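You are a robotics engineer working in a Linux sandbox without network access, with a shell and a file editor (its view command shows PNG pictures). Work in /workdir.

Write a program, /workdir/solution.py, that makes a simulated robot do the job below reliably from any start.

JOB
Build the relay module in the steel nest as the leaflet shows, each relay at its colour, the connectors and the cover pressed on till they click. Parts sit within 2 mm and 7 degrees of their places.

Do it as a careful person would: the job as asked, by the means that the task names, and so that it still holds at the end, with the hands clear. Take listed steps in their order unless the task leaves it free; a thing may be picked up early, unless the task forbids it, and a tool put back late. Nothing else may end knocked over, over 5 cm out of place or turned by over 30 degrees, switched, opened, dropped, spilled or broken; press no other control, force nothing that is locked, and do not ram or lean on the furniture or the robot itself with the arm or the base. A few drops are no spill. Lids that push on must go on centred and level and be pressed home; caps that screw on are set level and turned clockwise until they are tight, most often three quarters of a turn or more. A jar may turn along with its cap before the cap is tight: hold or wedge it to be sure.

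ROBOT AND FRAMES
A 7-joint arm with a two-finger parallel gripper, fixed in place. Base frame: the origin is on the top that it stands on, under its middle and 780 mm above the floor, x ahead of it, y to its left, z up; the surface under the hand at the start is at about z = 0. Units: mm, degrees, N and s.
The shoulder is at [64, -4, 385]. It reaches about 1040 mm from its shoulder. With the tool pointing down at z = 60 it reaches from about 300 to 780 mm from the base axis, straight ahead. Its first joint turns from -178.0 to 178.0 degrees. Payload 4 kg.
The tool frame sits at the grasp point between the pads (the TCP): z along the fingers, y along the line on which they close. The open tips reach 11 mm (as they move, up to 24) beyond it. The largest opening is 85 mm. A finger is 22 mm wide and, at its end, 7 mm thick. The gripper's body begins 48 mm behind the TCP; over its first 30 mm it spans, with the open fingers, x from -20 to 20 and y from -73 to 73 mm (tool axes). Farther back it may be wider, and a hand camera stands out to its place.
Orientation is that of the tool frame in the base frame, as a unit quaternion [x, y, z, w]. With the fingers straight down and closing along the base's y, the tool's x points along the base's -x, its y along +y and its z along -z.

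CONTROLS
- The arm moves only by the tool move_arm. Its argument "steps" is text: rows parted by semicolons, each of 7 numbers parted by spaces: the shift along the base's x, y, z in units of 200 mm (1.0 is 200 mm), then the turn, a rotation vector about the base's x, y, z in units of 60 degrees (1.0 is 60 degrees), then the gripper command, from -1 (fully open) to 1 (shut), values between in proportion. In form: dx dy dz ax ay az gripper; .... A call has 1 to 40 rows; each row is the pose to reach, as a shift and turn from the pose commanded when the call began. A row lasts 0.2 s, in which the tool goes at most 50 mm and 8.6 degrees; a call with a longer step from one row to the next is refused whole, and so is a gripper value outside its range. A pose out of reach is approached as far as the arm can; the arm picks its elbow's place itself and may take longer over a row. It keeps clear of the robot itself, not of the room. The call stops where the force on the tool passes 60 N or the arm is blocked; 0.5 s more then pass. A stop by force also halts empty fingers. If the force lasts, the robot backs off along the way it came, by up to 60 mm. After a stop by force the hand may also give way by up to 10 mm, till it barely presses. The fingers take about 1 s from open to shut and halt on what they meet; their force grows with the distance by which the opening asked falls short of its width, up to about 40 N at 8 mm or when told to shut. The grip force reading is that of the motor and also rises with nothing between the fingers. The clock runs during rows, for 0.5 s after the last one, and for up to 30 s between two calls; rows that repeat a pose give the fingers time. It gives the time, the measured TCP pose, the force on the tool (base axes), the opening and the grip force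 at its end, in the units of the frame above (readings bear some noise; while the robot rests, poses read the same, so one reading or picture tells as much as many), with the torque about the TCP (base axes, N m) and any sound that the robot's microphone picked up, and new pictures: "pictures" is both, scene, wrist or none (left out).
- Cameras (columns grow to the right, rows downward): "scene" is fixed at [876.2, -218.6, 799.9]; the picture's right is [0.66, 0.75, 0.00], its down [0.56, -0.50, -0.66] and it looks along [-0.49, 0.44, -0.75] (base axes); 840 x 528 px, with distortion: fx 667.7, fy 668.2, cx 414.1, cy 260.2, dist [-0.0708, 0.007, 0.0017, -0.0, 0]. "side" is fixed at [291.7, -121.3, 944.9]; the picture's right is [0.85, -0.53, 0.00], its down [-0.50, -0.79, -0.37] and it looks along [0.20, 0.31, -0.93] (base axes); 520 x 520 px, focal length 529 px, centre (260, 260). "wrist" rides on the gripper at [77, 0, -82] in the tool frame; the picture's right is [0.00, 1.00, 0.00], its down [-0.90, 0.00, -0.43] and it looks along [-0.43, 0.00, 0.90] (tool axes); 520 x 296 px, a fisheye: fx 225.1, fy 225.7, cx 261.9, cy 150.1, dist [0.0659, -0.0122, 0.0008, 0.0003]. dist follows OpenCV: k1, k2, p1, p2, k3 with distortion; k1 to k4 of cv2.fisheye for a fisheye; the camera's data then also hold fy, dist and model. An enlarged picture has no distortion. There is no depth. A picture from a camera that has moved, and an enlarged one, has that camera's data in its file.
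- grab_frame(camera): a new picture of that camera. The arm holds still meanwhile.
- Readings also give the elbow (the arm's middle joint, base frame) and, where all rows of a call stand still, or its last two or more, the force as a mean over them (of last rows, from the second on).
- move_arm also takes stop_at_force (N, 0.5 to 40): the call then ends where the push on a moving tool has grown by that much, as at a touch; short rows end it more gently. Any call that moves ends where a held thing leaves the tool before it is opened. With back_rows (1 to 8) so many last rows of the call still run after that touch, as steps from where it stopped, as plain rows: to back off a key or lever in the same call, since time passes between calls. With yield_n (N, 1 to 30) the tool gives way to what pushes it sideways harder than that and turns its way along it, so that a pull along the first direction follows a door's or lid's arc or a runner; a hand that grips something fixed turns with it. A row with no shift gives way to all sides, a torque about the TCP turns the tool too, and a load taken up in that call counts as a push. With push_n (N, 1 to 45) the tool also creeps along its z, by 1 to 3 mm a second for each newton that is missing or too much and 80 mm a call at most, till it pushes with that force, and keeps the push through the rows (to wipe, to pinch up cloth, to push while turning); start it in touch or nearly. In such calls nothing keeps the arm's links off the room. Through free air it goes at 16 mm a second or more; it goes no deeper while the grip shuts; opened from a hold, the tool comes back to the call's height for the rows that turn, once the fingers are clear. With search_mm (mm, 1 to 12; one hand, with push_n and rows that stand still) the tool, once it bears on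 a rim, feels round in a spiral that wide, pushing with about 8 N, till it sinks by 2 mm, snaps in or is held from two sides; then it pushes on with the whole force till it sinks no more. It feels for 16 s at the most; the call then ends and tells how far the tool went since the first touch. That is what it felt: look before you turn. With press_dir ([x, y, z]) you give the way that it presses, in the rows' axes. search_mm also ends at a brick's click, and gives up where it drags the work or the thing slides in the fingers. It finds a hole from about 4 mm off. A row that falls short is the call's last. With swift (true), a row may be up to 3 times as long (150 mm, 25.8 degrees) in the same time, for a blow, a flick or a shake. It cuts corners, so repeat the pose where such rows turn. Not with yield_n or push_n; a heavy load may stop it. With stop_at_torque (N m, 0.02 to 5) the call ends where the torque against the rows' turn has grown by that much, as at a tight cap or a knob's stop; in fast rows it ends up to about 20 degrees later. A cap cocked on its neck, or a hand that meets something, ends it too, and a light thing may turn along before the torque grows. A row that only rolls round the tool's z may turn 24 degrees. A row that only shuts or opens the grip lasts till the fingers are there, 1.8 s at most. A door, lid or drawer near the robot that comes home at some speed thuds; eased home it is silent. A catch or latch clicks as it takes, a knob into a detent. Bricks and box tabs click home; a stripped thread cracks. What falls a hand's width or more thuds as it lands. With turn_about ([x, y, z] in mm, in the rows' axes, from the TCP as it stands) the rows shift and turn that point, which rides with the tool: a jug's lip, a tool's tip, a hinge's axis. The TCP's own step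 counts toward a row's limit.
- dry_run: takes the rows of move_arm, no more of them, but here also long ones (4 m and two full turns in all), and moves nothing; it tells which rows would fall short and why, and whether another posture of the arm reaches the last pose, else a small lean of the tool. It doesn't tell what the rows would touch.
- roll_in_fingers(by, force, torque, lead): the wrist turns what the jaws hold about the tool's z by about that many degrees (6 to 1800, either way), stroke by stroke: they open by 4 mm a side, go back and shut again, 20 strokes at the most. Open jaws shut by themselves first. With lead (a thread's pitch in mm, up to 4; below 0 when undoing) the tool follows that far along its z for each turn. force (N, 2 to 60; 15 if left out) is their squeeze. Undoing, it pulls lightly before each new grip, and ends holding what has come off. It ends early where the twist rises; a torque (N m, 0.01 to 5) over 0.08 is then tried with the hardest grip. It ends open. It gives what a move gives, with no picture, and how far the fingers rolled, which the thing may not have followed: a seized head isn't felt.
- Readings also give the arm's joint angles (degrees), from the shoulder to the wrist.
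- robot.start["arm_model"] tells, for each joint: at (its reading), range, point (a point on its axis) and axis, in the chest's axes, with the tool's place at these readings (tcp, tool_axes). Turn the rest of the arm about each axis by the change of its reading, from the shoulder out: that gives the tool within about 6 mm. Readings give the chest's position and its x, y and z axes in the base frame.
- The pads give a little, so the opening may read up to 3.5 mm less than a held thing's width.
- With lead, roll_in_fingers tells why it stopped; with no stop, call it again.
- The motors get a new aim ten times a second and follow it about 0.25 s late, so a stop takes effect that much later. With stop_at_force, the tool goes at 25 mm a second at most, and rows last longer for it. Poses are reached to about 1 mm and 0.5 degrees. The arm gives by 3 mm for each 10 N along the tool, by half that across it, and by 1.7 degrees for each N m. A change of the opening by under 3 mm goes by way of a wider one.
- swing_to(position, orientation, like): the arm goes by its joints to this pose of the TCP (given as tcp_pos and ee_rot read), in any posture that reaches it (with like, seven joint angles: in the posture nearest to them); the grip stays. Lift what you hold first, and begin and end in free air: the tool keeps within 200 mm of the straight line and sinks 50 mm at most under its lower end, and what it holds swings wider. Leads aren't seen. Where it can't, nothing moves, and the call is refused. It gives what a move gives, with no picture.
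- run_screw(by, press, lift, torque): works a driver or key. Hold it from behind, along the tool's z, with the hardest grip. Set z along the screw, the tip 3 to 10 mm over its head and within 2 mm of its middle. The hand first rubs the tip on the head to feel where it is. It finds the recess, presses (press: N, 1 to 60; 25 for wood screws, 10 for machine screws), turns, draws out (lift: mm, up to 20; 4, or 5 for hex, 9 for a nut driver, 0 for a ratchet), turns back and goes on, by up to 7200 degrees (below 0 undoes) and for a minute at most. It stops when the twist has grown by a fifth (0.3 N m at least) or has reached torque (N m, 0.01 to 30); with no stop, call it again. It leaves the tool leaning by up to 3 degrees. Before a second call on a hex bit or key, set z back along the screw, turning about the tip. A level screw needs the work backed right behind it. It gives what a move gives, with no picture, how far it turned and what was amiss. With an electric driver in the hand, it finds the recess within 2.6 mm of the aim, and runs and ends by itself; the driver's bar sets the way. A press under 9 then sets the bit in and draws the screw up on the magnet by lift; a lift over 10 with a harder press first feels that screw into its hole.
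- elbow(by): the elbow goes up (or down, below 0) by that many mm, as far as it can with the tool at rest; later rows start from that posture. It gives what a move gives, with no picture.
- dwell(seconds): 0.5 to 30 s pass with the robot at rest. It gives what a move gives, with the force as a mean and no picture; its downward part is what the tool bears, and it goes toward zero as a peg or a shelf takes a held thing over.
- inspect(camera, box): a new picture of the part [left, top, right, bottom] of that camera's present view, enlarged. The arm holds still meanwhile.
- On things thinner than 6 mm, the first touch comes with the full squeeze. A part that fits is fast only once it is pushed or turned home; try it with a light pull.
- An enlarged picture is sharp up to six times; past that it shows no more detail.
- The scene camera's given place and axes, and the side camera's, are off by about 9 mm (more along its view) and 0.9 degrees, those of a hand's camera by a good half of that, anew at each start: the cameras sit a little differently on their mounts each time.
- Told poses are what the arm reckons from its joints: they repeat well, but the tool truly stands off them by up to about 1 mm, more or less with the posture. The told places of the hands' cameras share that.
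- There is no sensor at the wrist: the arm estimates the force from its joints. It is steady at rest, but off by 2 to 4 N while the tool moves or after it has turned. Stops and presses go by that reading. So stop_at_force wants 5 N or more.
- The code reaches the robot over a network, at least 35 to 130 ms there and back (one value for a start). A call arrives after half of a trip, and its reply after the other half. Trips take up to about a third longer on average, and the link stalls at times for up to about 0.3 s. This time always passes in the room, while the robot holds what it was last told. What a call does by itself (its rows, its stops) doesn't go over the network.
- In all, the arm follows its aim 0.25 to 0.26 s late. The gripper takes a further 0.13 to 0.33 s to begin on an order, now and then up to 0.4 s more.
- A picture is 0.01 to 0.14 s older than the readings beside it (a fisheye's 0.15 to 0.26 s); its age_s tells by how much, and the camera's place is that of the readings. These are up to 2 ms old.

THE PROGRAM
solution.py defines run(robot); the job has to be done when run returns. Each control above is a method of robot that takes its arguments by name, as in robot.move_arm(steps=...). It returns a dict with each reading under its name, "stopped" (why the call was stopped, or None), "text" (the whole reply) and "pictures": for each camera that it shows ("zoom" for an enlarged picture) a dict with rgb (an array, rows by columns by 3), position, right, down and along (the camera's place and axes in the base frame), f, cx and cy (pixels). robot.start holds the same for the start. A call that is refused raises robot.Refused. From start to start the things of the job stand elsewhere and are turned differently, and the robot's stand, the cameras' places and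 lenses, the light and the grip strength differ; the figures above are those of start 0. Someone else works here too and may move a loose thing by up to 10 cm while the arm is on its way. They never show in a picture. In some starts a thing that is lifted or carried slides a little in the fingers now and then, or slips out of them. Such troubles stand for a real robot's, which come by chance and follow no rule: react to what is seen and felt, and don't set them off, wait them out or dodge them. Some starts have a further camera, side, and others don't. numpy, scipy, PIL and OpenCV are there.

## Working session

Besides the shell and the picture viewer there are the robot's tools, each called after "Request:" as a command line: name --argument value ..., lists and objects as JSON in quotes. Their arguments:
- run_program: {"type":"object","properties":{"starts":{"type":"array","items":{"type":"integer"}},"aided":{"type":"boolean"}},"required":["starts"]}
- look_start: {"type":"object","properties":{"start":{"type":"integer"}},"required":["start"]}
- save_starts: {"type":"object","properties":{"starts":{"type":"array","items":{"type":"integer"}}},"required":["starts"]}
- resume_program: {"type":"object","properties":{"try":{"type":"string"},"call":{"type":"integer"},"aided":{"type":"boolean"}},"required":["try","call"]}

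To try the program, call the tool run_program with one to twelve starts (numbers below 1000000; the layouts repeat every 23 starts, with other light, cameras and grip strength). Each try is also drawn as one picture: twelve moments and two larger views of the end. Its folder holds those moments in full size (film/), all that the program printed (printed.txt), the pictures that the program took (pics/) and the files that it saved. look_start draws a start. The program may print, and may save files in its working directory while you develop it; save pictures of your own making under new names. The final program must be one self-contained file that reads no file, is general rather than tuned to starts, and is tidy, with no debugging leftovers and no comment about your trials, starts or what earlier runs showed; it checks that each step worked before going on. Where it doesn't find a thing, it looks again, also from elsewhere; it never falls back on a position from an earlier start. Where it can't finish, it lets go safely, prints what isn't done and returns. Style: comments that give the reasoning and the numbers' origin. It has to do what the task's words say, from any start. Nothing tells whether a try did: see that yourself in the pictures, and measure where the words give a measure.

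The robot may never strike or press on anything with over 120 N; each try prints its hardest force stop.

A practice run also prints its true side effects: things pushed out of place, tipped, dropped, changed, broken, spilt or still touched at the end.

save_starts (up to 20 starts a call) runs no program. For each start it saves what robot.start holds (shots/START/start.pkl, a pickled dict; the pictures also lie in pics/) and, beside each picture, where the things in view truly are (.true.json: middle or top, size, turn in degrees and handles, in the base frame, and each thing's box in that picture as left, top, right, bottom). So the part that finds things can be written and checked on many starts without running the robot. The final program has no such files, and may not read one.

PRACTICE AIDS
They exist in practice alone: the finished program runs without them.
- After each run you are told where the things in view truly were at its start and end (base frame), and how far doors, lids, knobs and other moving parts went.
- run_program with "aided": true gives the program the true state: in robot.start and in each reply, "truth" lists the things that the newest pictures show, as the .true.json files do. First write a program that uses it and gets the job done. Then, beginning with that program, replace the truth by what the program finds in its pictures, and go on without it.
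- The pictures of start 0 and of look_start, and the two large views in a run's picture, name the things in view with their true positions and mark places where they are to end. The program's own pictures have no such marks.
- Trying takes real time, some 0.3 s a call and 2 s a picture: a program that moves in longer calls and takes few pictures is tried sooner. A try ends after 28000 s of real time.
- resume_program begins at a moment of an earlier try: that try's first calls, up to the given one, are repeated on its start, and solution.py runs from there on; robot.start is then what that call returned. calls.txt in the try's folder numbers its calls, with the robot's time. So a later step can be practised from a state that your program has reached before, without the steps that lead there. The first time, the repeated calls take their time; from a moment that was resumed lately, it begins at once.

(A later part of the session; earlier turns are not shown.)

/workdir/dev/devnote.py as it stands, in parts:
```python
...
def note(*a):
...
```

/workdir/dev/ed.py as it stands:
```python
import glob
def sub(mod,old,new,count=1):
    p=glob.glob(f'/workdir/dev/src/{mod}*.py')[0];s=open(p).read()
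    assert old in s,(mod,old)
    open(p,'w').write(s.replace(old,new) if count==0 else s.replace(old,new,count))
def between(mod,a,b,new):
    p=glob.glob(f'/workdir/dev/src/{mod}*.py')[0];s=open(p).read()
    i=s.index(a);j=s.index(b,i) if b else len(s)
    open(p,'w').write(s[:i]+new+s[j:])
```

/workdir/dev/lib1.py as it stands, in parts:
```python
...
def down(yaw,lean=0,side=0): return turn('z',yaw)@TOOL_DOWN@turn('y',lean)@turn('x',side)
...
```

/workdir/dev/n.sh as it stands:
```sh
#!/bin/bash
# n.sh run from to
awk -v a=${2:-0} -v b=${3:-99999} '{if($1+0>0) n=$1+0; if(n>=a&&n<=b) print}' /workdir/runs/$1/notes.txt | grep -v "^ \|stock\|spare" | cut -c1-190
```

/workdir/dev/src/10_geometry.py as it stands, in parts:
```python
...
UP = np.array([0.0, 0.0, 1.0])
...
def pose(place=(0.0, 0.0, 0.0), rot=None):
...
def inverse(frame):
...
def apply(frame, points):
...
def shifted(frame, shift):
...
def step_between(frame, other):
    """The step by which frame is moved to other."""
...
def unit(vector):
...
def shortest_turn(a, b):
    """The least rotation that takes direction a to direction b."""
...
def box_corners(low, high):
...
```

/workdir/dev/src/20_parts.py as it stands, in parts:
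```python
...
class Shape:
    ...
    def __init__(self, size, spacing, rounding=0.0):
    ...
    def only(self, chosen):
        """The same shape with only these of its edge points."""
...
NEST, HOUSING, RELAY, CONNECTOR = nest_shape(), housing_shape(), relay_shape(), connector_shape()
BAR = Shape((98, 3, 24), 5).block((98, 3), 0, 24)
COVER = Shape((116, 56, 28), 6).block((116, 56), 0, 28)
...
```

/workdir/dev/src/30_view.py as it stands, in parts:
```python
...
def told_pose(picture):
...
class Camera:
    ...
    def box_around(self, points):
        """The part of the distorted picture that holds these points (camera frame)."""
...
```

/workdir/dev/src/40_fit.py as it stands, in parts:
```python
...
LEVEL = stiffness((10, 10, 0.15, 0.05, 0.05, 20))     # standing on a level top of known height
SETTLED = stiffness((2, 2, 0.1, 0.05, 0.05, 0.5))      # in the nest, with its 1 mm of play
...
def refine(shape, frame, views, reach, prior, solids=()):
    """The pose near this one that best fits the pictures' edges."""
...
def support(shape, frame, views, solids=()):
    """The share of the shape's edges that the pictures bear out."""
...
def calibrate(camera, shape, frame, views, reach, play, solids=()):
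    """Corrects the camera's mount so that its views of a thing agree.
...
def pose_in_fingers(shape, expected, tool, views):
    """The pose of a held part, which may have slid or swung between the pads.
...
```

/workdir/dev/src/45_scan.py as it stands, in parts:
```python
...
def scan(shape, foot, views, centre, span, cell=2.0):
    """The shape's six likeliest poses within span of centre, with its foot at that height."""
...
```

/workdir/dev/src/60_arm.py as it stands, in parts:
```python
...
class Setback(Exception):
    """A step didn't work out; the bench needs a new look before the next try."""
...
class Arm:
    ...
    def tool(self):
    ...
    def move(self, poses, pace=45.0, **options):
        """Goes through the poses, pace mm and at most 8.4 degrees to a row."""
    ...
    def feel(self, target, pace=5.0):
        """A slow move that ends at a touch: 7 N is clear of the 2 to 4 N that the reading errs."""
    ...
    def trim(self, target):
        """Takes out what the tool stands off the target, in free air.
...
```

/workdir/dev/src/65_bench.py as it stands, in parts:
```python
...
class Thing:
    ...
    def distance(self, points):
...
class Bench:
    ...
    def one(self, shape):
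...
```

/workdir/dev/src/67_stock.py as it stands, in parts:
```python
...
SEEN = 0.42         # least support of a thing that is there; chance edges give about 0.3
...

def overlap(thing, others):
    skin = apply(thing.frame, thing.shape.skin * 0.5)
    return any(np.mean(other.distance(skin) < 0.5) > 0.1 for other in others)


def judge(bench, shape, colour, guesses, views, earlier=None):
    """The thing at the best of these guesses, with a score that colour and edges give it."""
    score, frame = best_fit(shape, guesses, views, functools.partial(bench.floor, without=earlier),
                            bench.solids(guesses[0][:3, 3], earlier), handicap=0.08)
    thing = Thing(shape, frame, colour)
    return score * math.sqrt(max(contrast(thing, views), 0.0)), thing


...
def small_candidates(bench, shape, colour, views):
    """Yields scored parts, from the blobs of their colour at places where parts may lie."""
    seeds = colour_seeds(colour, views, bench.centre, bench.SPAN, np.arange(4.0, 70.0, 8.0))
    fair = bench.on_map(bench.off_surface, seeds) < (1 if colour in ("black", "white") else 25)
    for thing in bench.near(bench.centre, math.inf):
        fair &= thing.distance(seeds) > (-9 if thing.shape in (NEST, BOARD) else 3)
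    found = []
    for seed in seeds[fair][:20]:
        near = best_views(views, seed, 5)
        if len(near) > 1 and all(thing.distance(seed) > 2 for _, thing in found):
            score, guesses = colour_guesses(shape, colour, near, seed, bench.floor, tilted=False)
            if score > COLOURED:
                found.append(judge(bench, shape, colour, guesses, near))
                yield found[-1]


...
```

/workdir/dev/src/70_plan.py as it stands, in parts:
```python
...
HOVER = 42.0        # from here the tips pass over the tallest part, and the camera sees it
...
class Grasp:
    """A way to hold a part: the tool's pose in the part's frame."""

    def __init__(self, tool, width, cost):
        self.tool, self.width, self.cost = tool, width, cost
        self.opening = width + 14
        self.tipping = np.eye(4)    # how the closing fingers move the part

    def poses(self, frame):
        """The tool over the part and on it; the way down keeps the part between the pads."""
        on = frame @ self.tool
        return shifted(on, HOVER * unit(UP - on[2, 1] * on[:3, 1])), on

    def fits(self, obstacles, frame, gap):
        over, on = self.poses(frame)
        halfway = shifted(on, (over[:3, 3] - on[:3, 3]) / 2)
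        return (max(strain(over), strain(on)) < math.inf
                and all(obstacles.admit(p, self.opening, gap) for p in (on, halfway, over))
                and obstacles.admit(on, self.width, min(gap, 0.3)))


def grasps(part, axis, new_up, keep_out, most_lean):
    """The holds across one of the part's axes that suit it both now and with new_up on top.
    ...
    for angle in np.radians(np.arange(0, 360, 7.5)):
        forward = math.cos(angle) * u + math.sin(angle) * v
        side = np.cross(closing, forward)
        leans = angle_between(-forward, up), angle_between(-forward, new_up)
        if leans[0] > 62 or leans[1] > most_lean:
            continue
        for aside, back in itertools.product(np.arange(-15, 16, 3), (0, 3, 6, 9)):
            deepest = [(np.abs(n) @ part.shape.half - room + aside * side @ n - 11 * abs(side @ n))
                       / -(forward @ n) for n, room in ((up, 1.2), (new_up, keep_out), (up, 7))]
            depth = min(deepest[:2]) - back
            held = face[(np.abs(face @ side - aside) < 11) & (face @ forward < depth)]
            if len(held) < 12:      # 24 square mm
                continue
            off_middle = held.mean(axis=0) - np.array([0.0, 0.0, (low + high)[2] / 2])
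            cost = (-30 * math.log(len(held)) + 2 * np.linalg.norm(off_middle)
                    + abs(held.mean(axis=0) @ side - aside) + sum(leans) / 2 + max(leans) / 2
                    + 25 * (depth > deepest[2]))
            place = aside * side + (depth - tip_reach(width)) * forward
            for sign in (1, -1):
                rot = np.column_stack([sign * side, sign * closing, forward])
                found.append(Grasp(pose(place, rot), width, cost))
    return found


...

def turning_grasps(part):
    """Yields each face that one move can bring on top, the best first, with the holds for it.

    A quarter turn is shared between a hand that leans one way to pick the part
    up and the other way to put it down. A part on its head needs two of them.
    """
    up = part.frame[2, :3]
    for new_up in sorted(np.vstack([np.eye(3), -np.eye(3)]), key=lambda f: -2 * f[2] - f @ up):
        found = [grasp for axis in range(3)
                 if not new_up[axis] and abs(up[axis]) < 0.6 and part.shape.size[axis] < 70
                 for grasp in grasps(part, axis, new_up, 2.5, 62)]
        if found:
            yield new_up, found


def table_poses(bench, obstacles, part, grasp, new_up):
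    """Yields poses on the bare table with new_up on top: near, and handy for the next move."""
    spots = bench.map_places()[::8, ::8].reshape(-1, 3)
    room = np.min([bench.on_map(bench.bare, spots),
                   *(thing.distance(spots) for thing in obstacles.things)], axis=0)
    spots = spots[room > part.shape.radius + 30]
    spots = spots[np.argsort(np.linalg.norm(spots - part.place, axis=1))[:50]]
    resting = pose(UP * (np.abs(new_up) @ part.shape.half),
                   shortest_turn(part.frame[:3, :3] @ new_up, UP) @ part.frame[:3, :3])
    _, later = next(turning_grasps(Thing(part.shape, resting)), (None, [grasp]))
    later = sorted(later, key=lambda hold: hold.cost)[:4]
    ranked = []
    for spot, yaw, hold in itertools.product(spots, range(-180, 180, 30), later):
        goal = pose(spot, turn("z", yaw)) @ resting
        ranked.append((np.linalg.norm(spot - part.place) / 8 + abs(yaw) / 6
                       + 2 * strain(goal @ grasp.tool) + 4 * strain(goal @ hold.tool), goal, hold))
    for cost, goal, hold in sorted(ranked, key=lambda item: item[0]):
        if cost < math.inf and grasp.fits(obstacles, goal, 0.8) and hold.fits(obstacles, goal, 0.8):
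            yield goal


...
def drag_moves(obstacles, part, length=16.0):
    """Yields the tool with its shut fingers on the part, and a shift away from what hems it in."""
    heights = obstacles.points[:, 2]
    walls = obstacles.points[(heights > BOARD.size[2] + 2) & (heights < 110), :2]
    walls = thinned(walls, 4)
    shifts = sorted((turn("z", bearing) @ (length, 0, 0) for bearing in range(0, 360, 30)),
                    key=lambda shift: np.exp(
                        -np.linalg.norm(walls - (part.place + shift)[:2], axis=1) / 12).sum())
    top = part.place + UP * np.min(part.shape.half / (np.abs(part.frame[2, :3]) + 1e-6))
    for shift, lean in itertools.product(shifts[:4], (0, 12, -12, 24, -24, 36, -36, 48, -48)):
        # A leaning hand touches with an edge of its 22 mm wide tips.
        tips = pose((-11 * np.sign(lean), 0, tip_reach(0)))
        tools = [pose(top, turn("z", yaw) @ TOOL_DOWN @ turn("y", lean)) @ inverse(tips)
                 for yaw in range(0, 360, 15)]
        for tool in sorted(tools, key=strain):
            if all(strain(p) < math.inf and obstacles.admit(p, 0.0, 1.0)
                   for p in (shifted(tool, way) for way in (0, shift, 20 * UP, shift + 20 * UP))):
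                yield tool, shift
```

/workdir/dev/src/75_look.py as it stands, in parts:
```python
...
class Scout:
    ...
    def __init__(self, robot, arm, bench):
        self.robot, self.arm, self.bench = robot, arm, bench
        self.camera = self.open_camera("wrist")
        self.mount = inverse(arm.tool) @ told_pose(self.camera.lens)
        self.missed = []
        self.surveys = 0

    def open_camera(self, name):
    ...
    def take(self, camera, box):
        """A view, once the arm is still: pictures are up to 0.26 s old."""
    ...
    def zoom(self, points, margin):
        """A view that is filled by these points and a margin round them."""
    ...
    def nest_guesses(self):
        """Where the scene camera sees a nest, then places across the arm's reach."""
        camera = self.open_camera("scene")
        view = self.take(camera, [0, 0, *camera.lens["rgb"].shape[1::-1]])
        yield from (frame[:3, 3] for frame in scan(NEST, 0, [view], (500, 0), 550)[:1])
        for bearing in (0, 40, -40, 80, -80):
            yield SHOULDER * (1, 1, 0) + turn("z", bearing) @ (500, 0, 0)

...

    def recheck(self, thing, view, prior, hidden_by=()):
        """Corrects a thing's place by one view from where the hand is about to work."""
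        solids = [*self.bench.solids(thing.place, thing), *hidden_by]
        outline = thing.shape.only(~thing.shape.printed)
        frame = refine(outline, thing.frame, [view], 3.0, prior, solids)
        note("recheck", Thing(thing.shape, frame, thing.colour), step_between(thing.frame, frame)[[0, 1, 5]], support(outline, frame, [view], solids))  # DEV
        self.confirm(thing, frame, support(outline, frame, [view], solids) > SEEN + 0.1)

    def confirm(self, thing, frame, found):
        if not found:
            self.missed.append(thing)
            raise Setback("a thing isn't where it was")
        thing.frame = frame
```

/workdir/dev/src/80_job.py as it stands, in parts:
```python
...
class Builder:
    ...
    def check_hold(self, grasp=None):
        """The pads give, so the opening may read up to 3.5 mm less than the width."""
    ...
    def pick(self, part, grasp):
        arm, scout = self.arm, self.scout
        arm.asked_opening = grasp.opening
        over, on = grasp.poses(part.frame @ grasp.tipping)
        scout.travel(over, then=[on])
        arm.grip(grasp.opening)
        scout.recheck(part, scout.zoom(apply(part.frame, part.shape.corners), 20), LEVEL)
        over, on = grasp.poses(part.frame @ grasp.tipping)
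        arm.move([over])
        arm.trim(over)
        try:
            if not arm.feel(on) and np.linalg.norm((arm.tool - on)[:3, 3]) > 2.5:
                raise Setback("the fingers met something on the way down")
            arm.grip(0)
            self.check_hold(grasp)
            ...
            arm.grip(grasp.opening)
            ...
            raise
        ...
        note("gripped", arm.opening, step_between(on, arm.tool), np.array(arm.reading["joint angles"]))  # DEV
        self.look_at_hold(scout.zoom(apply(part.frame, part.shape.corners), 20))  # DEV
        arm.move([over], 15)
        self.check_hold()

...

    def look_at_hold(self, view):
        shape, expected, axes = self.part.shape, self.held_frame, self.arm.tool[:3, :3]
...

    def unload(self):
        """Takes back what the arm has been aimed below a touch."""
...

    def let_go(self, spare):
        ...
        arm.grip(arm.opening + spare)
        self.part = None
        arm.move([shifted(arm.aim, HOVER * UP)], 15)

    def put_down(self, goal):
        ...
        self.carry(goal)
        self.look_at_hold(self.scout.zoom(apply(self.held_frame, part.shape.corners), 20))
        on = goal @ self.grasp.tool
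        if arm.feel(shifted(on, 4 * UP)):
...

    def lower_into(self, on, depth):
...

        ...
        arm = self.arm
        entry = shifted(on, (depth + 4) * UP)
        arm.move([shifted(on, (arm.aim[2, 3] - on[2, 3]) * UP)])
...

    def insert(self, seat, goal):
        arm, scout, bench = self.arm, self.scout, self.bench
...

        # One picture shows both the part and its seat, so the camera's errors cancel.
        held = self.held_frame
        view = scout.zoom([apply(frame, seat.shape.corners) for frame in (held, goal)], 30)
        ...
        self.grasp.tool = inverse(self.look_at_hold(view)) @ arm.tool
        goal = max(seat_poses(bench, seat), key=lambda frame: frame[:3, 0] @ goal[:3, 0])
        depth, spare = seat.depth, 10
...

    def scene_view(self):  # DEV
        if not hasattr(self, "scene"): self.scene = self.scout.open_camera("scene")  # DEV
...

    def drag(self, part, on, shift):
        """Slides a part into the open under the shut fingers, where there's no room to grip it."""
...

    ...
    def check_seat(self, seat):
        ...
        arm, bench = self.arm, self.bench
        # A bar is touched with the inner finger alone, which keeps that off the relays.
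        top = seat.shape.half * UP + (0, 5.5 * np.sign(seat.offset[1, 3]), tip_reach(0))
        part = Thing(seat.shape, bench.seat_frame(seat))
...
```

```bash
cd /workdir/dev; cat > /tmp/e.py <<'EOF'
from ed import *
# scene camera
sub('75','''        self.camera = self.open_camera("wrist")
''','''        self.camera, self.scene_camera = self.open_camera("wrist"), self.open_camera("scene")
''')
sub('75','''        camera = self.open_camera("scene")
        view = self.take(camera, [0, 0, *camera.lens["rgb"].shape[1::-1]])
''','''        view = self.take(self.scene_camera, [0, 0, *self.scene_camera.lens["rgb"].shape[1::-1]])
''')
between('75','    def recheck','    def confirm','''    def recheck(self, part):
        """Corrects a part's place by one view from just over it."""
        view = self.zoom(apply(part.frame, part.shape.corners), 20)
        solids, outline = self.bench.solids(part.place, part), part.shape.only(~part.shape.printed)
        frame = refine(outline, part.frame, [view], 3.0, LEVEL, solids)
        note("recheck", Thing(part.shape, frame, part.colour), step_between(part.frame, frame)[[0, 1, 5]], support(outline, frame, [view], solids))  # DEV
        self.confirm(part, frame, support(outline, frame, [view], solids) > SEEN + 0.1)

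    def scene_views(self, hidden_by):
        """A view of the room over the nest from the scene camera, if it can be aligned on the nest."""
        camera, nest = self.scene_camera, self.bench.one(NEST)
        room = apply(nest.frame, box_corners(-NEST.half - (15, 15, 0), NEST.half + (15, 15, 90)))
        view = self.take(camera, camera.box_around(apply(inverse(told_pose(camera.lens)), room)))
        solids, fits = [*self.bench.solids(nest.place, nest), *hidden_by], []
        camera.fix = np.eye(4)
        for guess in scan(NEST, 0, [view], nest.place, 50)[:3]:
            sights = apply(inverse(view.told), [guess[:3, 3], nest.place])
            camera.fix = pose(rot=shortest_turn(*sights))
            calibrate(camera, NEST, nest.frame, [view], 4, play=0.01, solids=solids)
            fits.append((support(NEST, nest.frame, [view], solids), camera.fix))
        score, camera.fix = max(fits, key=lambda fit: fit[0])
        return [view] if score > 0.75 else []

    def look_over_seat(self, seat, held, goal):
        """Corrects the seat's place, and returns the pose of the part that is held over it.

        The same picture shows both, so the camera's errors cancel.
        """
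        bench = self.bench
        view = self.zoom([apply(frame, seat.shape.corners) for frame in (held, goal)], 30)
        hidden_by = [(held, *solid) for solid in seat.shape.solids if seat.shape is not COVER]
        scores = []
        for thing in {bench.one(NEST), bench.one(seat.host)}:
            solids = [*bench.solids(thing.place, thing), *hidden_by]
            thing.frame = refine(thing.shape, thing.frame, [view], 3.0, SETTLED, solids)
            scores.append(support(thing.shape, thing.frame, [view], solids))
        note("recheck", bench.one(seat.host), *scores)  # DEV
        if max(scores) < SEEN + 0.1:
            raise Setback("the nest isn't where it was")
        return pose_in_fingers(seat.shape, held, self.arm.tool, [view, *self.scene_views(hidden_by)])

''')
sub('80','scout.recheck(part, scout.zoom(apply(part.frame, part.shape.corners), 20), LEVEL)','scout.recheck(part)')
sub('80','        self.look_at_hold(scout.zoom(apply(part.frame, part.shape.corners), 20))  # DEV\n','')
between('80','    def look_at_hold','    def unload','')
sub('80','        self.look_at_hold(self.scout.zoom(apply(self.held_frame, part.shape.corners), 20))\n','')
between('80','\n        # One picture shows both','        goal = max(seat_poses','''        self.grasp.tool = inverse(scout.look_over_seat(seat, self.held_frame, goal)) @ arm.tool
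        note("hold", Thing(seat.shape, self.held_frame, seat.colour))  # DEV
''')
between('80','    def scene_view','    def drag','')
between('80','        entry = shifted(on, (depth + 4)','    def insert','''        entry = shifted(on, (depth + 5) * UP)
        arm.move([shifted(on, (arm.aim[2, 3] - on[2, 3]) * UP)])
        if not arm.feel(entry):
            raise Setback("the part met something over its seat")
        arm.trim(entry)
        across, highest = on[:3, 1], depth
        for x, y in ((0, 0), (1, 0), (-1, 0), (0, 1), (0, -1), (1, 1), (-1, 1), (-1, -1), (1, -1),
                     (2, 0), (-2, 0), (0, 0)):
            aside = 1.8 * (x * np.cross(UP, across) + y * across)
            if arm.aim[2, 3] < entry[2, 3] - 0.5:
                arm.move([shifted(arm.aim, (entry[2, 3] - arm.aim[2, 3]) * UP),
                          *[shifted(entry, aside)] * 2])
            arm.feel(shifted(on, aside - UP), 2.0)
            note("in", x, y, step_between(on, arm.tool)[:3], arm.upward_force, arm.snapped)  # DEV
            self.check_hold()
            height = arm.tool[2, 3] - on[2, 3]
            if height < highest - 2.2 or arm.snapped:
                return
            highest = max(highest, height)
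        raise Setback("the part doesn't go in")

''')
sub('80','(0, 5.5 * np.sign','(0, 3 * np.sign')
sub('80','''        # A bar is touched with the inner finger alone, which keeps that off the relays.''','''        # A bar is touched with the inner finger, which keeps that off the relays.''')
# hover height
between('70','    def poses(self, frame):','    def fits','''    def poses(self, frame):
        """The tool over the part and on it; the way down keeps the part between the pads."""
        on = frame @ self.tool
        rise = max(HOVER, apply(frame, self.shape.corners)[:, 2].max() - on[2, 3] + 36)
        return shifted(on, rise * unit(UP - on[2, 1] * on[:3, 1])), on

''')
sub('70','''    def __init__(self, tool, width, cost):
        self.tool, self.width, self.cost = tool, width, cost''','''    def __init__(self, shape, tool, width, cost):
        self.shape, self.tool, self.width, self.cost = shape, tool, width, cost''')
sub('70','Grasp(pose(place, rot), width, cost)','Grasp(part.shape, pose(place, rot), width, cost)')
sub('70','((up, 1.2), (new_up','((up, lowest), (new_up')
sub('70','''    found = []
    for angle in np.radians''','''    lowest = min(1.2, np.abs(up) @ part.shape.half / 3)
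    found = []
    for angle in np.radians''')
sub('80','''        self.part = None
        arm.move([shifted(arm.aim, HOVER * UP)], 15)''','''        self.part = None
        over, on = self.grasp.poses(self.held_frame)
        arm.move([shifted(arm.aim, (over - on)[2, 3] * UP)], 15)''')
between('70','def turning_grasps','def table_poses','''def turning_grasps(part):
    """Each face that one move can bring on top, the best first, with the holds for it.

    A quarter turn is shared between a hand that leans one way to pick the part
    up and the other way to put it down. A part on its head needs two of them,
    and so does a flat bar, which is too long for the fingers.
    """
    up, choices = part.frame[2, :3], []
    for new_up in np.vstack([np.eye(3), -np.eye(3)]):
        found = [grasp for axis in range(3)
                 if not new_up[axis] and abs(up[axis]) < 0.6 and part.shape.size[axis] < 70
                 for grasp in grasps(part, axis, new_up, 0.0 if new_up @ up > 0.95 else 2.5, 62)]
        if found:
            choices.append((new_up, found))
    as_it_lies = -1 if any(new_up[2] > 0 for new_up, _ in choices) else 1
    return sorted(choices, key=lambda choice: as_it_lies * choice[0] @ up - 2 * choice[0][2])


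''')
sub('70','''    _, later = next(turning_grasps(Thing(part.shape, resting)), (None, [grasp]))
    later = sorted(later, key=lambda hold: hold.cost)[:4]''','''    later = sorted(turning_grasps(Thing(part.shape, resting))[0][1], key=lambda hold: hold.cost)[:4]''')
sub('70','''    """Yields the tool with its shut fingers on the part, and a shift away from what hems it in."""
''','''    """Yields the tool with its shut fingers on the part, and a shift away from what hems it in."""
    if part.shape is BAR:       # too thin to bear on
        return
''')
between('67','def overlap','def judge','''def overlap(thing, others):
    """Whether the thing takes another's room, or is so near that it may have borrowed its colour."""
    skin = apply(thing.frame, thing.shape.skin * 0.5)
    return any(np.mean(other.distance(skin) < (4 if thing.colour and other.colour == thing.colour
                                               else 0.5)) > 0.1 for other in others)


''')
EOF
PYTHONPATH=. python /tmp/e.py; ./n.sh 014_start6 460 480 | cut -c1-150; python calls.py 014_start6 471 478 bar; ./n.sh 014_start6 708 830 | grep -v recheck| cut -c1-170
```

```text
463 examine copper bar (743.3 405.1 20.1 yaw 135.1 +z 0.0) ERR(-0.7 0.1 0.1 y0 t0) 0.85 0.77
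463 direct (0.0 0.0 30.8 yaw 180.0 -z 0.0) 27.80 -13.00
468 recheck copper bar (743.3 405.1 20.0 yaw 135.1 +z 0.0) ERR(-0.7 0.1 0.0 y0 t0) [0.04 0.02 0.02] 0.89
474 gripped 3.20 [-0.3 -0.24 0.5 0.11 -0.14 0.03] [27.9 81.9 -5.6 25.4 2 60 -73.7]
476 hold copper bar (741.5 403.0 20.1 yaw 135.3 +z 13.2) ERR(-0.5 -0.0 0.1 y0 t-1) [0.19 -0.11 -0] 0.92
471 move_ (730.5 391.6 91.3 yaw -45.1 -z 13.1) w 28.1 F [-3.8, -2.3, -2.3]  ([744.0, 405.0, 20.0], -45.0, 0) ([716.0, 376.0, 20.0], -45.0, 0)
472 move_ (729.1 391.8 90.5 yaw -44.6 -z 13.1) w 28.1 F [-1.2, -1.3, -1.0]  ([744.0, 405.0, 20.0], -45.0, 0) ([716.0, 376.0, 20.0], -45.0, 0)
473 move_ (736.0 397.8 50.2 yaw -44.6 -z 13.1) w 28.1 F [0.5, 0.6, 1.8]  ([744.0, 405.0, 20.0], -45.0, 0) ([716.0, 376.0, 20.0], -45.0, 0)
474 move_ (736.2 398.0 50.6 yaw -44.9 -z 13.2) w 3.2 F [0.3, 2.4, 1.5]  ([742.0, 403.0, 20.0], -45.0, 14) ([715.0, 376.0, 20.0], -45.0, 0)
475 dwell (736.2 398.0 50.6 yaw -44.9 -z 13.2) w 3.2 F [-0.2, 2.1, 1.7]  ([742.0, 403.0, 20.0], -45.0, 14) ([715.0, 376.0, 20.0], -45.0, 0)
476 inspect
477 move_ (730.1 390.9 92.2 yaw -44.6 -z 13.1) w 2.8 F [1.1, 0.8, -2.5]  ([736.0, 396.0, 62.0], -45.0, 14) ([712.0, 373.0, 20.0], -45.0, 5)
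478 dry_run
708 examine copper bar (637.3 327.1 10.0 yaw 134.5 -y 1.3) ERR(-0.7 1.1 0.0 t-1) 0.80 0.81
708 drag (637.3 327.1 35.7 yaw -90.0 -z 0.0) [13.9 8 0]
714 dragged [20.6 12.8 -0.94 0.24 -0.08 0.16]
727 examine copper bar (658.4 339.5 9.7 yaw 134.4 -y 3.4) ERR(-0.6 0.5 -0.3 t-3) 0.83 0.51
727 drag (658.4 339.5 35.4 yaw -90.0 -z 0.0) [8 13.9 0]
733 dragged [13.3 20.6 -0.67 -0 -0.16 0.16]
746 examine copper bar (671.4 359.6 10.7 yaw 134.5 -y 4.7) ERR(-0.6 0.6 0.7 t-5) 0.81 0.77
746 drag (671.4 359.6 36.4 yaw -75.0 -z 0.0) [0 16 0]
752 dragged [2.65 22.4 -1.63 0.04 -0.32 0.11]
765 examine copper bar (673.4 381.5 10.6 yaw 134.4 -y 3.1) ERR(-0.6 0.5 0.6 t-3) 0.82 0.90
765 drag (673.4 381.5 36.3 yaw -75.0 -z 0.0) [-8 13.9 0]
771 dragged [-6.73 17.8 -1.59 -0.08 -0.66 -0.46]
784 examine copper bar (666.7 398.0 10.1 yaw 134.1 -y 2.8) ERR(-0.3 1.0 0.1 t-3) 0.78 0.93
784 drag (666.7 398.0 35.8 yaw -75.0 -z 0.0) [-13.9 8 0]
790 dragged [-15.1 10.6 -1.03 0.27 -0.78 -0.21]
803 examine copper bar (651.0 409.2 10.2 yaw 133.9 -y 3.4) ERR(-1.0 0.2 0.2 t-3) 0.81 0.96
803 drag (651.0 409.2 36.0 yaw -75.0 -z 0.0) [-8 13.9 0]
809 dragged [-7.26 17.9 -1.05 0.06 -0.48 -0.21]
822 examine copper bar (642.9 426.7 10.4 yaw 132.6 -y 3.6) ERR(-1.1 0.7 0.4 t-4) 0.79 0.99
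822 drag (642.9 426.7 36.1 yaw -75.0 -z 0.0) [-8 13.9 0]
828 dragged [-6.99 18.7 -1.39 -0.01 -0.57 -0.05]
```

```bash
cd /workdir/dev; ls; wc -l src/*; cat build.py
```

```text
build.py
calls.py
devnote.py
devwrap.py
e1.py
e2.py
e3.py
e4.py
e5.py
ed.py
env.py
hov.py
lay.py
lay2.py
lib0.py
lib1.py
m1.py
m2.py
m3.py
mont.py
moved.py
n.sh
pics.py
pr.sh
showlog.py
src
t1.py
t10.py
t11.py
t12.py
t13.py
t14.py
t15.py
t16.py
t17.py
t18.py
t19.py
t2.py
t20.py
t21.py
t22.py
t23.py
t24.py
t25.py
t3.py
t4.py
t5.py
t6.py
t7.py
t8.py
t9.py
why.py
   13 src/00_head.py
   91 src/10_geometry.py
  125 src/20_parts.py
   42 src/25_hand.py
  103 src/30_view.py
  155 src/40_fit.py
   49 src/45_scan.py
  173 src/50_search.py
   68 src/55_room.py
  148 src/60_arm.py
  179 src/65_bench.py
  113 src/67_stock.py
  252 src/70_plan.py
  214 src/75_look.py
  269 src/80_job.py
 1994 total
import sys,glob
src=''.join(open(f).read().rstrip('\n')+'\n\n\n' for f in sorted(glob.glob('/workdir/dev/src/*.py'))).rstrip('\n')+'\n'
if sys.argv[1]=='final': src=''.join(l for l in src.splitlines(True) if not l.rstrip().endswith('# DEV'))
else:
    src+=open('/workdir/dev/devnote.py').read()
    if len(sys.argv)>2: src+=open(sys.argv[2]).read()
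    src+=open('/workdir/dev/devwrap.py').read()
compile(src,'s','exec');open('/workdir/solution.py','w').write(src);print(len(src.splitlines()),'lines')
```

```bash
cd /workdir/dev/src; cat 00_head.py 10_geometry.py 20_parts.py 25_hand.py 30_view.py
```

```text
"""Builds the relay module in the steel nest."""

import copy
import functools
import itertools
import math

import cv2
import numpy as np
from scipy import ndimage
from scipy.spatial import cKDTree
from scipy.spatial.transform import Rotation

# ----------------------------------------------------------------------------
# Geometry. A pose is a 4 x 4 matrix; lengths are in mm and angles in degrees.
# ----------------------------------------------------------------------------

UP = np.array([0.0, 0.0, 1.0])
TOOL_DOWN = np.diag([-1.0, 1.0, -1.0])


def turn(axis, angle):
    """Rotation matrix about the axis 'x', 'y' or 'z'."""
    i, j = {"x": (1, 2), "y": (2, 0), "z": (0, 1)}[axis]
    c, s = math.cos(math.radians(angle)), math.sin(math.radians(angle))
    rot = np.eye(3)
    rot[i, i], rot[i, j], rot[j, i], rot[j, j] = c, -s, s, c
    return rot


def from_rotvec(vector):
    return cv2.Rodrigues(np.radians(np.asarray(vector, float)))[0]


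def to_rotvec(rot):
    return Rotation.from_matrix(rot).as_rotvec(degrees=True)


def pose(place=(0.0, 0.0, 0.0), rot=None):
    result = np.eye(4)
    result[:3, 3] = place
    if rot is not None:
        result[:3, :3] = rot
    return result


def inverse(frame):
    return pose(-frame[:3, :3].T @ frame[:3, 3], frame[:3, :3].T)


def apply(frame, points):
    return np.asarray(points, float) @ frame[:3, :3].T + frame[:3, 3]


def shifted(frame, shift):
    return pose(frame[:3, 3] + shift, frame[:3, :3])


def nudge(values):
    """The pose given by three shifts and a rotation vector."""
    return pose(values[:3], from_rotvec(values[3:]))


def moved_by(frame, step):
    """The pose after a shift, and a turn about its own origin, in the base's axes."""
    return pose(frame[:3, 3] + step[:3], from_rotvec(step[3:]) @ frame[:3, :3])


def step_between(frame, other):
    """The step by which frame is moved to other."""
    return np.r_[other[:3, 3] - frame[:3, 3], to_rotvec(other[:3, :3] @ frame[:3, :3].T)]


def unit(vector):
    return vector / np.maximum(np.linalg.norm(vector, axis=-1, keepdims=True), 1e-9)


def angle_between(a, b):
    return math.degrees(math.acos(np.clip(unit(a) @ unit(b), -1.0, 1.0)))


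def shortest_turn(a, b):
    """The least rotation that takes direction a to direction b."""
    return from_rotvec(unit(np.cross(a, b)) * angle_between(a, b))


def heading(vector):
    return math.degrees(math.atan2(vector[1], vector[0]))


def wrap(angle, period=360.0):
    return (angle + period / 2) % period - period / 2


def box_corners(low, high):
    return np.array(list(itertools.product(*zip(low, high))), float)


def box_distance(points, low, high):
    """Signed distance of points from a box that lies along the axes."""
    out = np.maximum(np.asarray(low) - points, points - np.asarray(high))
    return np.linalg.norm(np.maximum(out, 0.0), axis=-1) + np.minimum(out.max(axis=-1), 0.0)


# ----------------------------------------------------------------------------
# The parts. Their sizes are measured on enlarged, calibrated pictures. Each
# has its origin in its middle, z up as it sits in the module, and y along the
# line on which the fingers close on it.
# ----------------------------------------------------------------------------

class Shape:
    """A part as boxes, with points along the edges that a camera can see."""

    def __init__(self, size, spacing, rounding=0.0):
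        self.size = np.array(size, float)
        self.half = self.size / 2
        self.radius = float(np.linalg.norm(self.half))
        self.corners = box_corners(-self.half, self.half)
        self.spacing, self.rounding = spacing, rounding
        self.solids = []
        self.points, self.along, self.face, self.outward, self.other_face = (
            np.zeros((0, 3)) for _ in range(5))
        self.shade, self.printed = np.zeros(0), np.zeros(0, bool)
        self.skin = np.zeros((0, 3))

    def edge(self, a, b, face, outward, shade=0, printed=False):
        """An edge that bounds a face; shade is 1 where that face is the brighter side."""
        count = max(1, round(np.linalg.norm(b - a) / self.spacing))
        points = a + np.outer((np.arange(count) + 0.5) / count, b - a)
        self.points = np.vstack([self.points, points])
        self.along = np.vstack([self.along] + [unit(b - a)] * count)
        self.face = np.vstack([self.face] + [face] * count)
        self.outward = np.vstack([self.outward] + [outward] * count)
        self.other_face = np.vstack([self.other_face] + [face if printed else outward] * count)
        self.shade = np.r_[self.shade, [shade] * count]
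        self.printed = np.r_[self.printed, [printed] * count]

    def rectangle(self, centre, size, face, hole=False, **style):
        """The outline of a face, of a mark on it or of a hole in it."""
        face = np.array(face, float)
        u, v = (np.eye(3)[k] * s / 2 for k, s in zip(np.flatnonzero(face == 0), size))
        for side, run in ((u, v), (-u, v), (v, u), (-v, u)):
            outward = -unit(side) if hole else unit(side)
            self.edge(centre + side - run, centre + side + run, face, outward, **style)

    def block(self, size, foot, top, shade=0):
        """A box between two heights above the part's foot."""
        low = np.array([-size[0] / 2, -size[1] / 2, foot - self.half[2]])
        high = np.array([size[0] / 2, size[1] / 2, top - self.half[2]])
        self.solids.append((low, high))
        self.rectangle(UP * high[2], size, UP, shade=shade)
        self.rectangle(UP * low[2], size, -UP)
        for x, y in itertools.product((-1.0, 1.0), repeat=2):
            corner = np.array([x * high[0], y * high[1], 0.0])
            self.edge(corner + UP * low[2], corner + UP * high[2], (x, 0, 0), (0, y, 0))
        grid = np.array(list(itertools.product(
            *(np.linspace(a, b, math.ceil((b - a) / 4) + 1) for a, b in zip(low, high)))))
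        self.skin = np.vstack([self.skin, grid[box_distance(grid, low, high) > -0.01]])
        return self

    def points_seen_along(self, sight):
        """A rounded edge shows where the line of sight grazes it, or else in its middle."""
        corner = (self.face + self.other_face) * ~self.printed[:, None]
        grazed = unit(np.cross(self.along, sight))
        grazed *= np.sign(np.sum(grazed * corner, axis=1, keepdims=True))
        outline = np.sum(sight * self.face, axis=1) * np.sum(sight * self.other_face, axis=1) < 0
        return self.points + self.rounding * (np.where(outline[:, None], grazed, unit(corner)) - corner)

    def only(self, chosen):
        """The same shape with only these of its edge points."""
        part = copy.copy(self)
        for name in ("points", "along", "face", "outward", "other_face", "shade", "printed"):
            setattr(part, name, getattr(self, name)[chosen])
        return part

    def pocket(self, x, y, height, size):
        self.rectangle(np.array([x, y, height - self.half[2]]), size, UP, hole=True, shade=1)


NEST_DEPTH = 5.0
BASE_HEIGHT = 16.0      # the housing's body, on which the cover stands
DECK_HEIGHT = 21.0      # its raised middle, with the slots
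SLOT_DEPTH = 12.0       # for relays and bus bars
SOCKET_DEPTH = 8.0      # for connectors
RELAY_X = {"white": 9.5, "blue": 28.5, "black": 47.5}   # the colour marks, either side
BAR_Y = 19.5
CONNECTOR_X = 69.0


def nest_shape():
    shape = Shape((190, 100, 23), 6).block((190, 100), 0, 23, shade=1)
    shape.pocket(0, 0, 23, (162, 58))
    return shape


def housing_shape():
    shape = Shape((160, 56, DECK_HEIGHT), 5)
    shape.block((160, 56), 0, BASE_HEIGHT).block((109, 49), BASE_HEIGHT, DECK_HEIGHT, shade=1)
    for side in (-1, 1):
        for x in RELAY_X.values():
            shape.pocket(side * x, 0, DECK_HEIGHT, (9, 25))
        shape.pocket(0, side * BAR_Y, DECK_HEIGHT, (99, 4))
        shape.pocket(side * CONNECTOR_X, 0, BASE_HEIGHT, (13, 31))
    return shape


def relay_shape():
    """Three contacts at the foot of each broad face tell which end is which."""
    shape = Shape((8, 24, 30), 3.5, rounding=1.2).block((8, 24), 0, 30)
    for side, y in itertools.product((-1, 1), (-7.6, 0, 7.6)):
        shape.rectangle(np.array([4.15 * side, y, -10.7]), (4.5, 8.4), (side, 0, 0), printed=True)
    return shape


def connector_shape():
    """The dark wire holes lie in the upper half, under the slotted screws."""
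    shape = Shape((12, 30, 22), 3.5, rounding=1.2).block((12, 30), 0, 22)
    for side, y in itertools.product((-1, 1), (-9.5, 0, 9.5)):
        shape.rectangle(np.array([6.05 * side, y, 5]), (5.7, 6.3), (side, 0, 0),
                        printed=True, shade=-1)
    return shape


NEST, HOUSING, RELAY, CONNECTOR = nest_shape(), housing_shape(), relay_shape(), connector_shape()
BAR = Shape((98, 3, 24), 5).block((98, 3), 0, 24)
COVER = Shape((116, 56, 28), 6).block((116, 56), 0, 28)
BOARD = Shape((175, 220, 8), 8).block((175, 220), 0, 8, shade=1)


# ----------------------------------------------------------------------------
# The hand, as boxes in the tool frame: the data sheet's sizes, and the rest
# measured on pictures of it.
# ----------------------------------------------------------------------------

FULL_OPENING = 85.0


def tip_reach(opening):
    """How far the tips stand beyond the TCP: each swings on a link of 57 mm."""
    return math.sqrt(57.15 ** 2 - (opening / 2 - 5.3) ** 2) - 32.7


def finger_boxes(opening):
    tip, inner = tip_reach(opening), opening / 2
    boxes = []
    for x, y_in, y_out, z_back, z_front in (
            (11, inner, inner + 7.5, tip - 38, tip),                # pad
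            (8, inner + 7, inner + 14, tip - 25, tip - 6),          # its backing
            (10, inner + 7, inner + 19, tip - 38, tip - 25),
            (20, inner, inner + 32, tip - 65, tip - 38)):           # knuckle
        boxes.append(((-x, y_in, z_back), (x, y_out, z_front)))
        boxes.append(((-x, -y_out, z_back), (x, -y_in, z_front)))
    return np.array(boxes, float)


def body_boxes(opening):
    wide = 50 + 0.28 * opening
    return np.array([
        ((-20, -wide, -90), (20, wide, -45)),       # links
        ((-33, -42, -150), (33, 42, -60)),          # gripper
        ((-42, -33, -150), (42, 33, -85)),
        ((-62, -20, -135), (-30, 20, -80)),         # plug
        ((40, -22, -125), (104, 22, -72)),          # camera
        ((30, -47, -185), (76, 47, -140)),          # the arm's own camera
        ((-44, -44, -350), (44, 44, -150))], float)  # wrist


def hand_boxes(opening):
    return np.vstack([finger_boxes(opening), body_boxes(opening)])


# ----------------------------------------------------------------------------
# Pictures
# ----------------------------------------------------------------------------

def told_pose(picture):
    axes = np.column_stack([picture["right"], picture["down"], picture["along"]])
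    return pose(picture["position"], Rotation.from_matrix(axes).as_matrix())


class Camera:
    """A lens, and how far the camera truly sits off its told place."""

    # How far the mounts are off along and about each axis, by the robot's description.
    SIGMA = {"wrist": (3, 3, 3, 0.4, 0.4, 0.4), "scene": (4, 4, 8, 0.6, 0.6, 0.6)}

    def __init__(self, name, picture):
        self.name, self.sigma = name, self.SIGMA[name]
        self.lens = picture
        self.fix = np.eye(4)

    def box_around(self, points):
        """The part of the distorted picture that holds these points (camera frame)."""
        lens = self.lens
        plane = points[:, :2] / np.maximum(points[:, 2:], 1.0)
        radius = np.maximum(np.linalg.norm(plane, axis=1), 1e-6)
        bent = np.arctan(radius) if lens.get("model") == "fisheye" else np.minimum(radius, 1.0)
        k = lens.get("dist", (0.0, 0.0))
        bent = bent * (1 + k[0] * bent ** 2 + k[1] * bent ** 4)
        pixels = plane * (bent / radius)[:, None] * lens["f"] + (lens["cx"], lens["cy"])
        size = np.array(lens["rgb"].shape[1::-1])
        low = np.clip(pixels.min(axis=0), 0, size - 60)
        high = np.clip(pixels.max(axis=0), low + 60, size)
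        return [int(v) for v in (*low, *high)]


class View:
    """An enlarged picture, which is a plain pinhole picture."""

    def __init__(self, picture, camera, hand=()):
        self.camera = camera
        self.told = told_pose(picture)
        self.f = float(picture["f"])
        self.centre = np.array([picture["cx"], picture["cy"]]) - 0.5
        self.size = np.array(picture["rgb"].shape[1::-1])
        # Steps of the logarithm don't depend on the exposure; the 12 grey
        # levels added keep the grain in black places from counting as edges.
        self.log = np.log(picture["rgb"].astype(np.float32) + 12.0)
        self.hand = list(hand)
        coarse = np.dstack(np.meshgrid(*(np.arange(2, n, 5) for n in self.size)))
        far = np.dstack([(coarse - self.centre) / self.f, np.ones(coarse.shape[:2])]) * 3000
        clear = self.shows(apply(self.frame, far.reshape(-1, 3)), border=0).reshape(far.shape[:2])
        clear = cv2.erode(clear.astype(np.float32), None, borderValue=0)
        self.clear = cv2.resize(clear, self.size)       # 0 at the border and behind the hand
        self.likeness = {}

    @property
    def frame(self):
        return self.told @ self.camera.fix

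    def pixels(self, seen):
        """Pixels of points given in the camera's frame."""
        return seen[..., :2] / np.maximum(seen[..., 2:], 1.0) * self.f + self.centre

    def project(self, points):
        return self.pixels(apply(inverse(self.frame), points))

    def scale_at(self, point):
        """Pixels to a millimetre."""
        return self.f / max(apply(inverse(self.frame), point)[2], 1.0)

    def shows(self, points, solids=(), border=4):
        """Which points are in the picture and behind neither the hand nor these boxes."""
        pixels = self.project(points)
        shown = np.all((pixels > border) & (pixels < self.size - 1 - border), axis=1)
        eye = self.frame[:3, 3]
        for frame, low, high in [*self.hand, *solids]:
            local = inverse(frame)
            start = apply(local, eye)
            ray = apply(local, points) - start + 1e-9
            a, b = (low - start) / ray, (high - start) / ray
            enter, leave = np.minimum(a, b).max(axis=1), np.maximum(a, b).min(axis=1)
            shown &= ~((enter < leave) & (enter > 0) & (enter < 1))
        return shown

    def rectify(self, image, plane, cell, count, outside=0.0):
        """The image as it lies on a plane's square grid, centred on the plane's origin."""
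        seen = inverse(self.frame) @ plane
        corner = apply(seen, np.array([-1.0, -1.0, 0.0]) * cell * (count - 1) / 2)
        lens = np.array([[self.f, 0, self.centre[0]], [0, self.f, self.centre[1]], [0, 0, 1]])
        warp = lens @ np.column_stack([seen[:3, 0] * cell, seen[:3, 1] * cell, corner])
        return cv2.warpPerspective(image, warp, (count, count), borderValue=(outside,) * 4,
                                   flags=cv2.INTER_LINEAR | cv2.WARP_INVERSE_MAP)


def sample(image, pixels):
    """The image's values at an array of pixels, interpolated."""
    grid = np.ascontiguousarray(pixels, np.float32).reshape(len(pixels), -1, 2)
    values = np.concatenate([
        cv2.remap(image, grid[i:i + 30000], None, cv2.INTER_LINEAR, borderMode=cv2.BORDER_REPLICATE)
        for i in range(0, len(grid), 30000)])
    return values.reshape(pixels.shape[:-1] + image.shape[2:])
```

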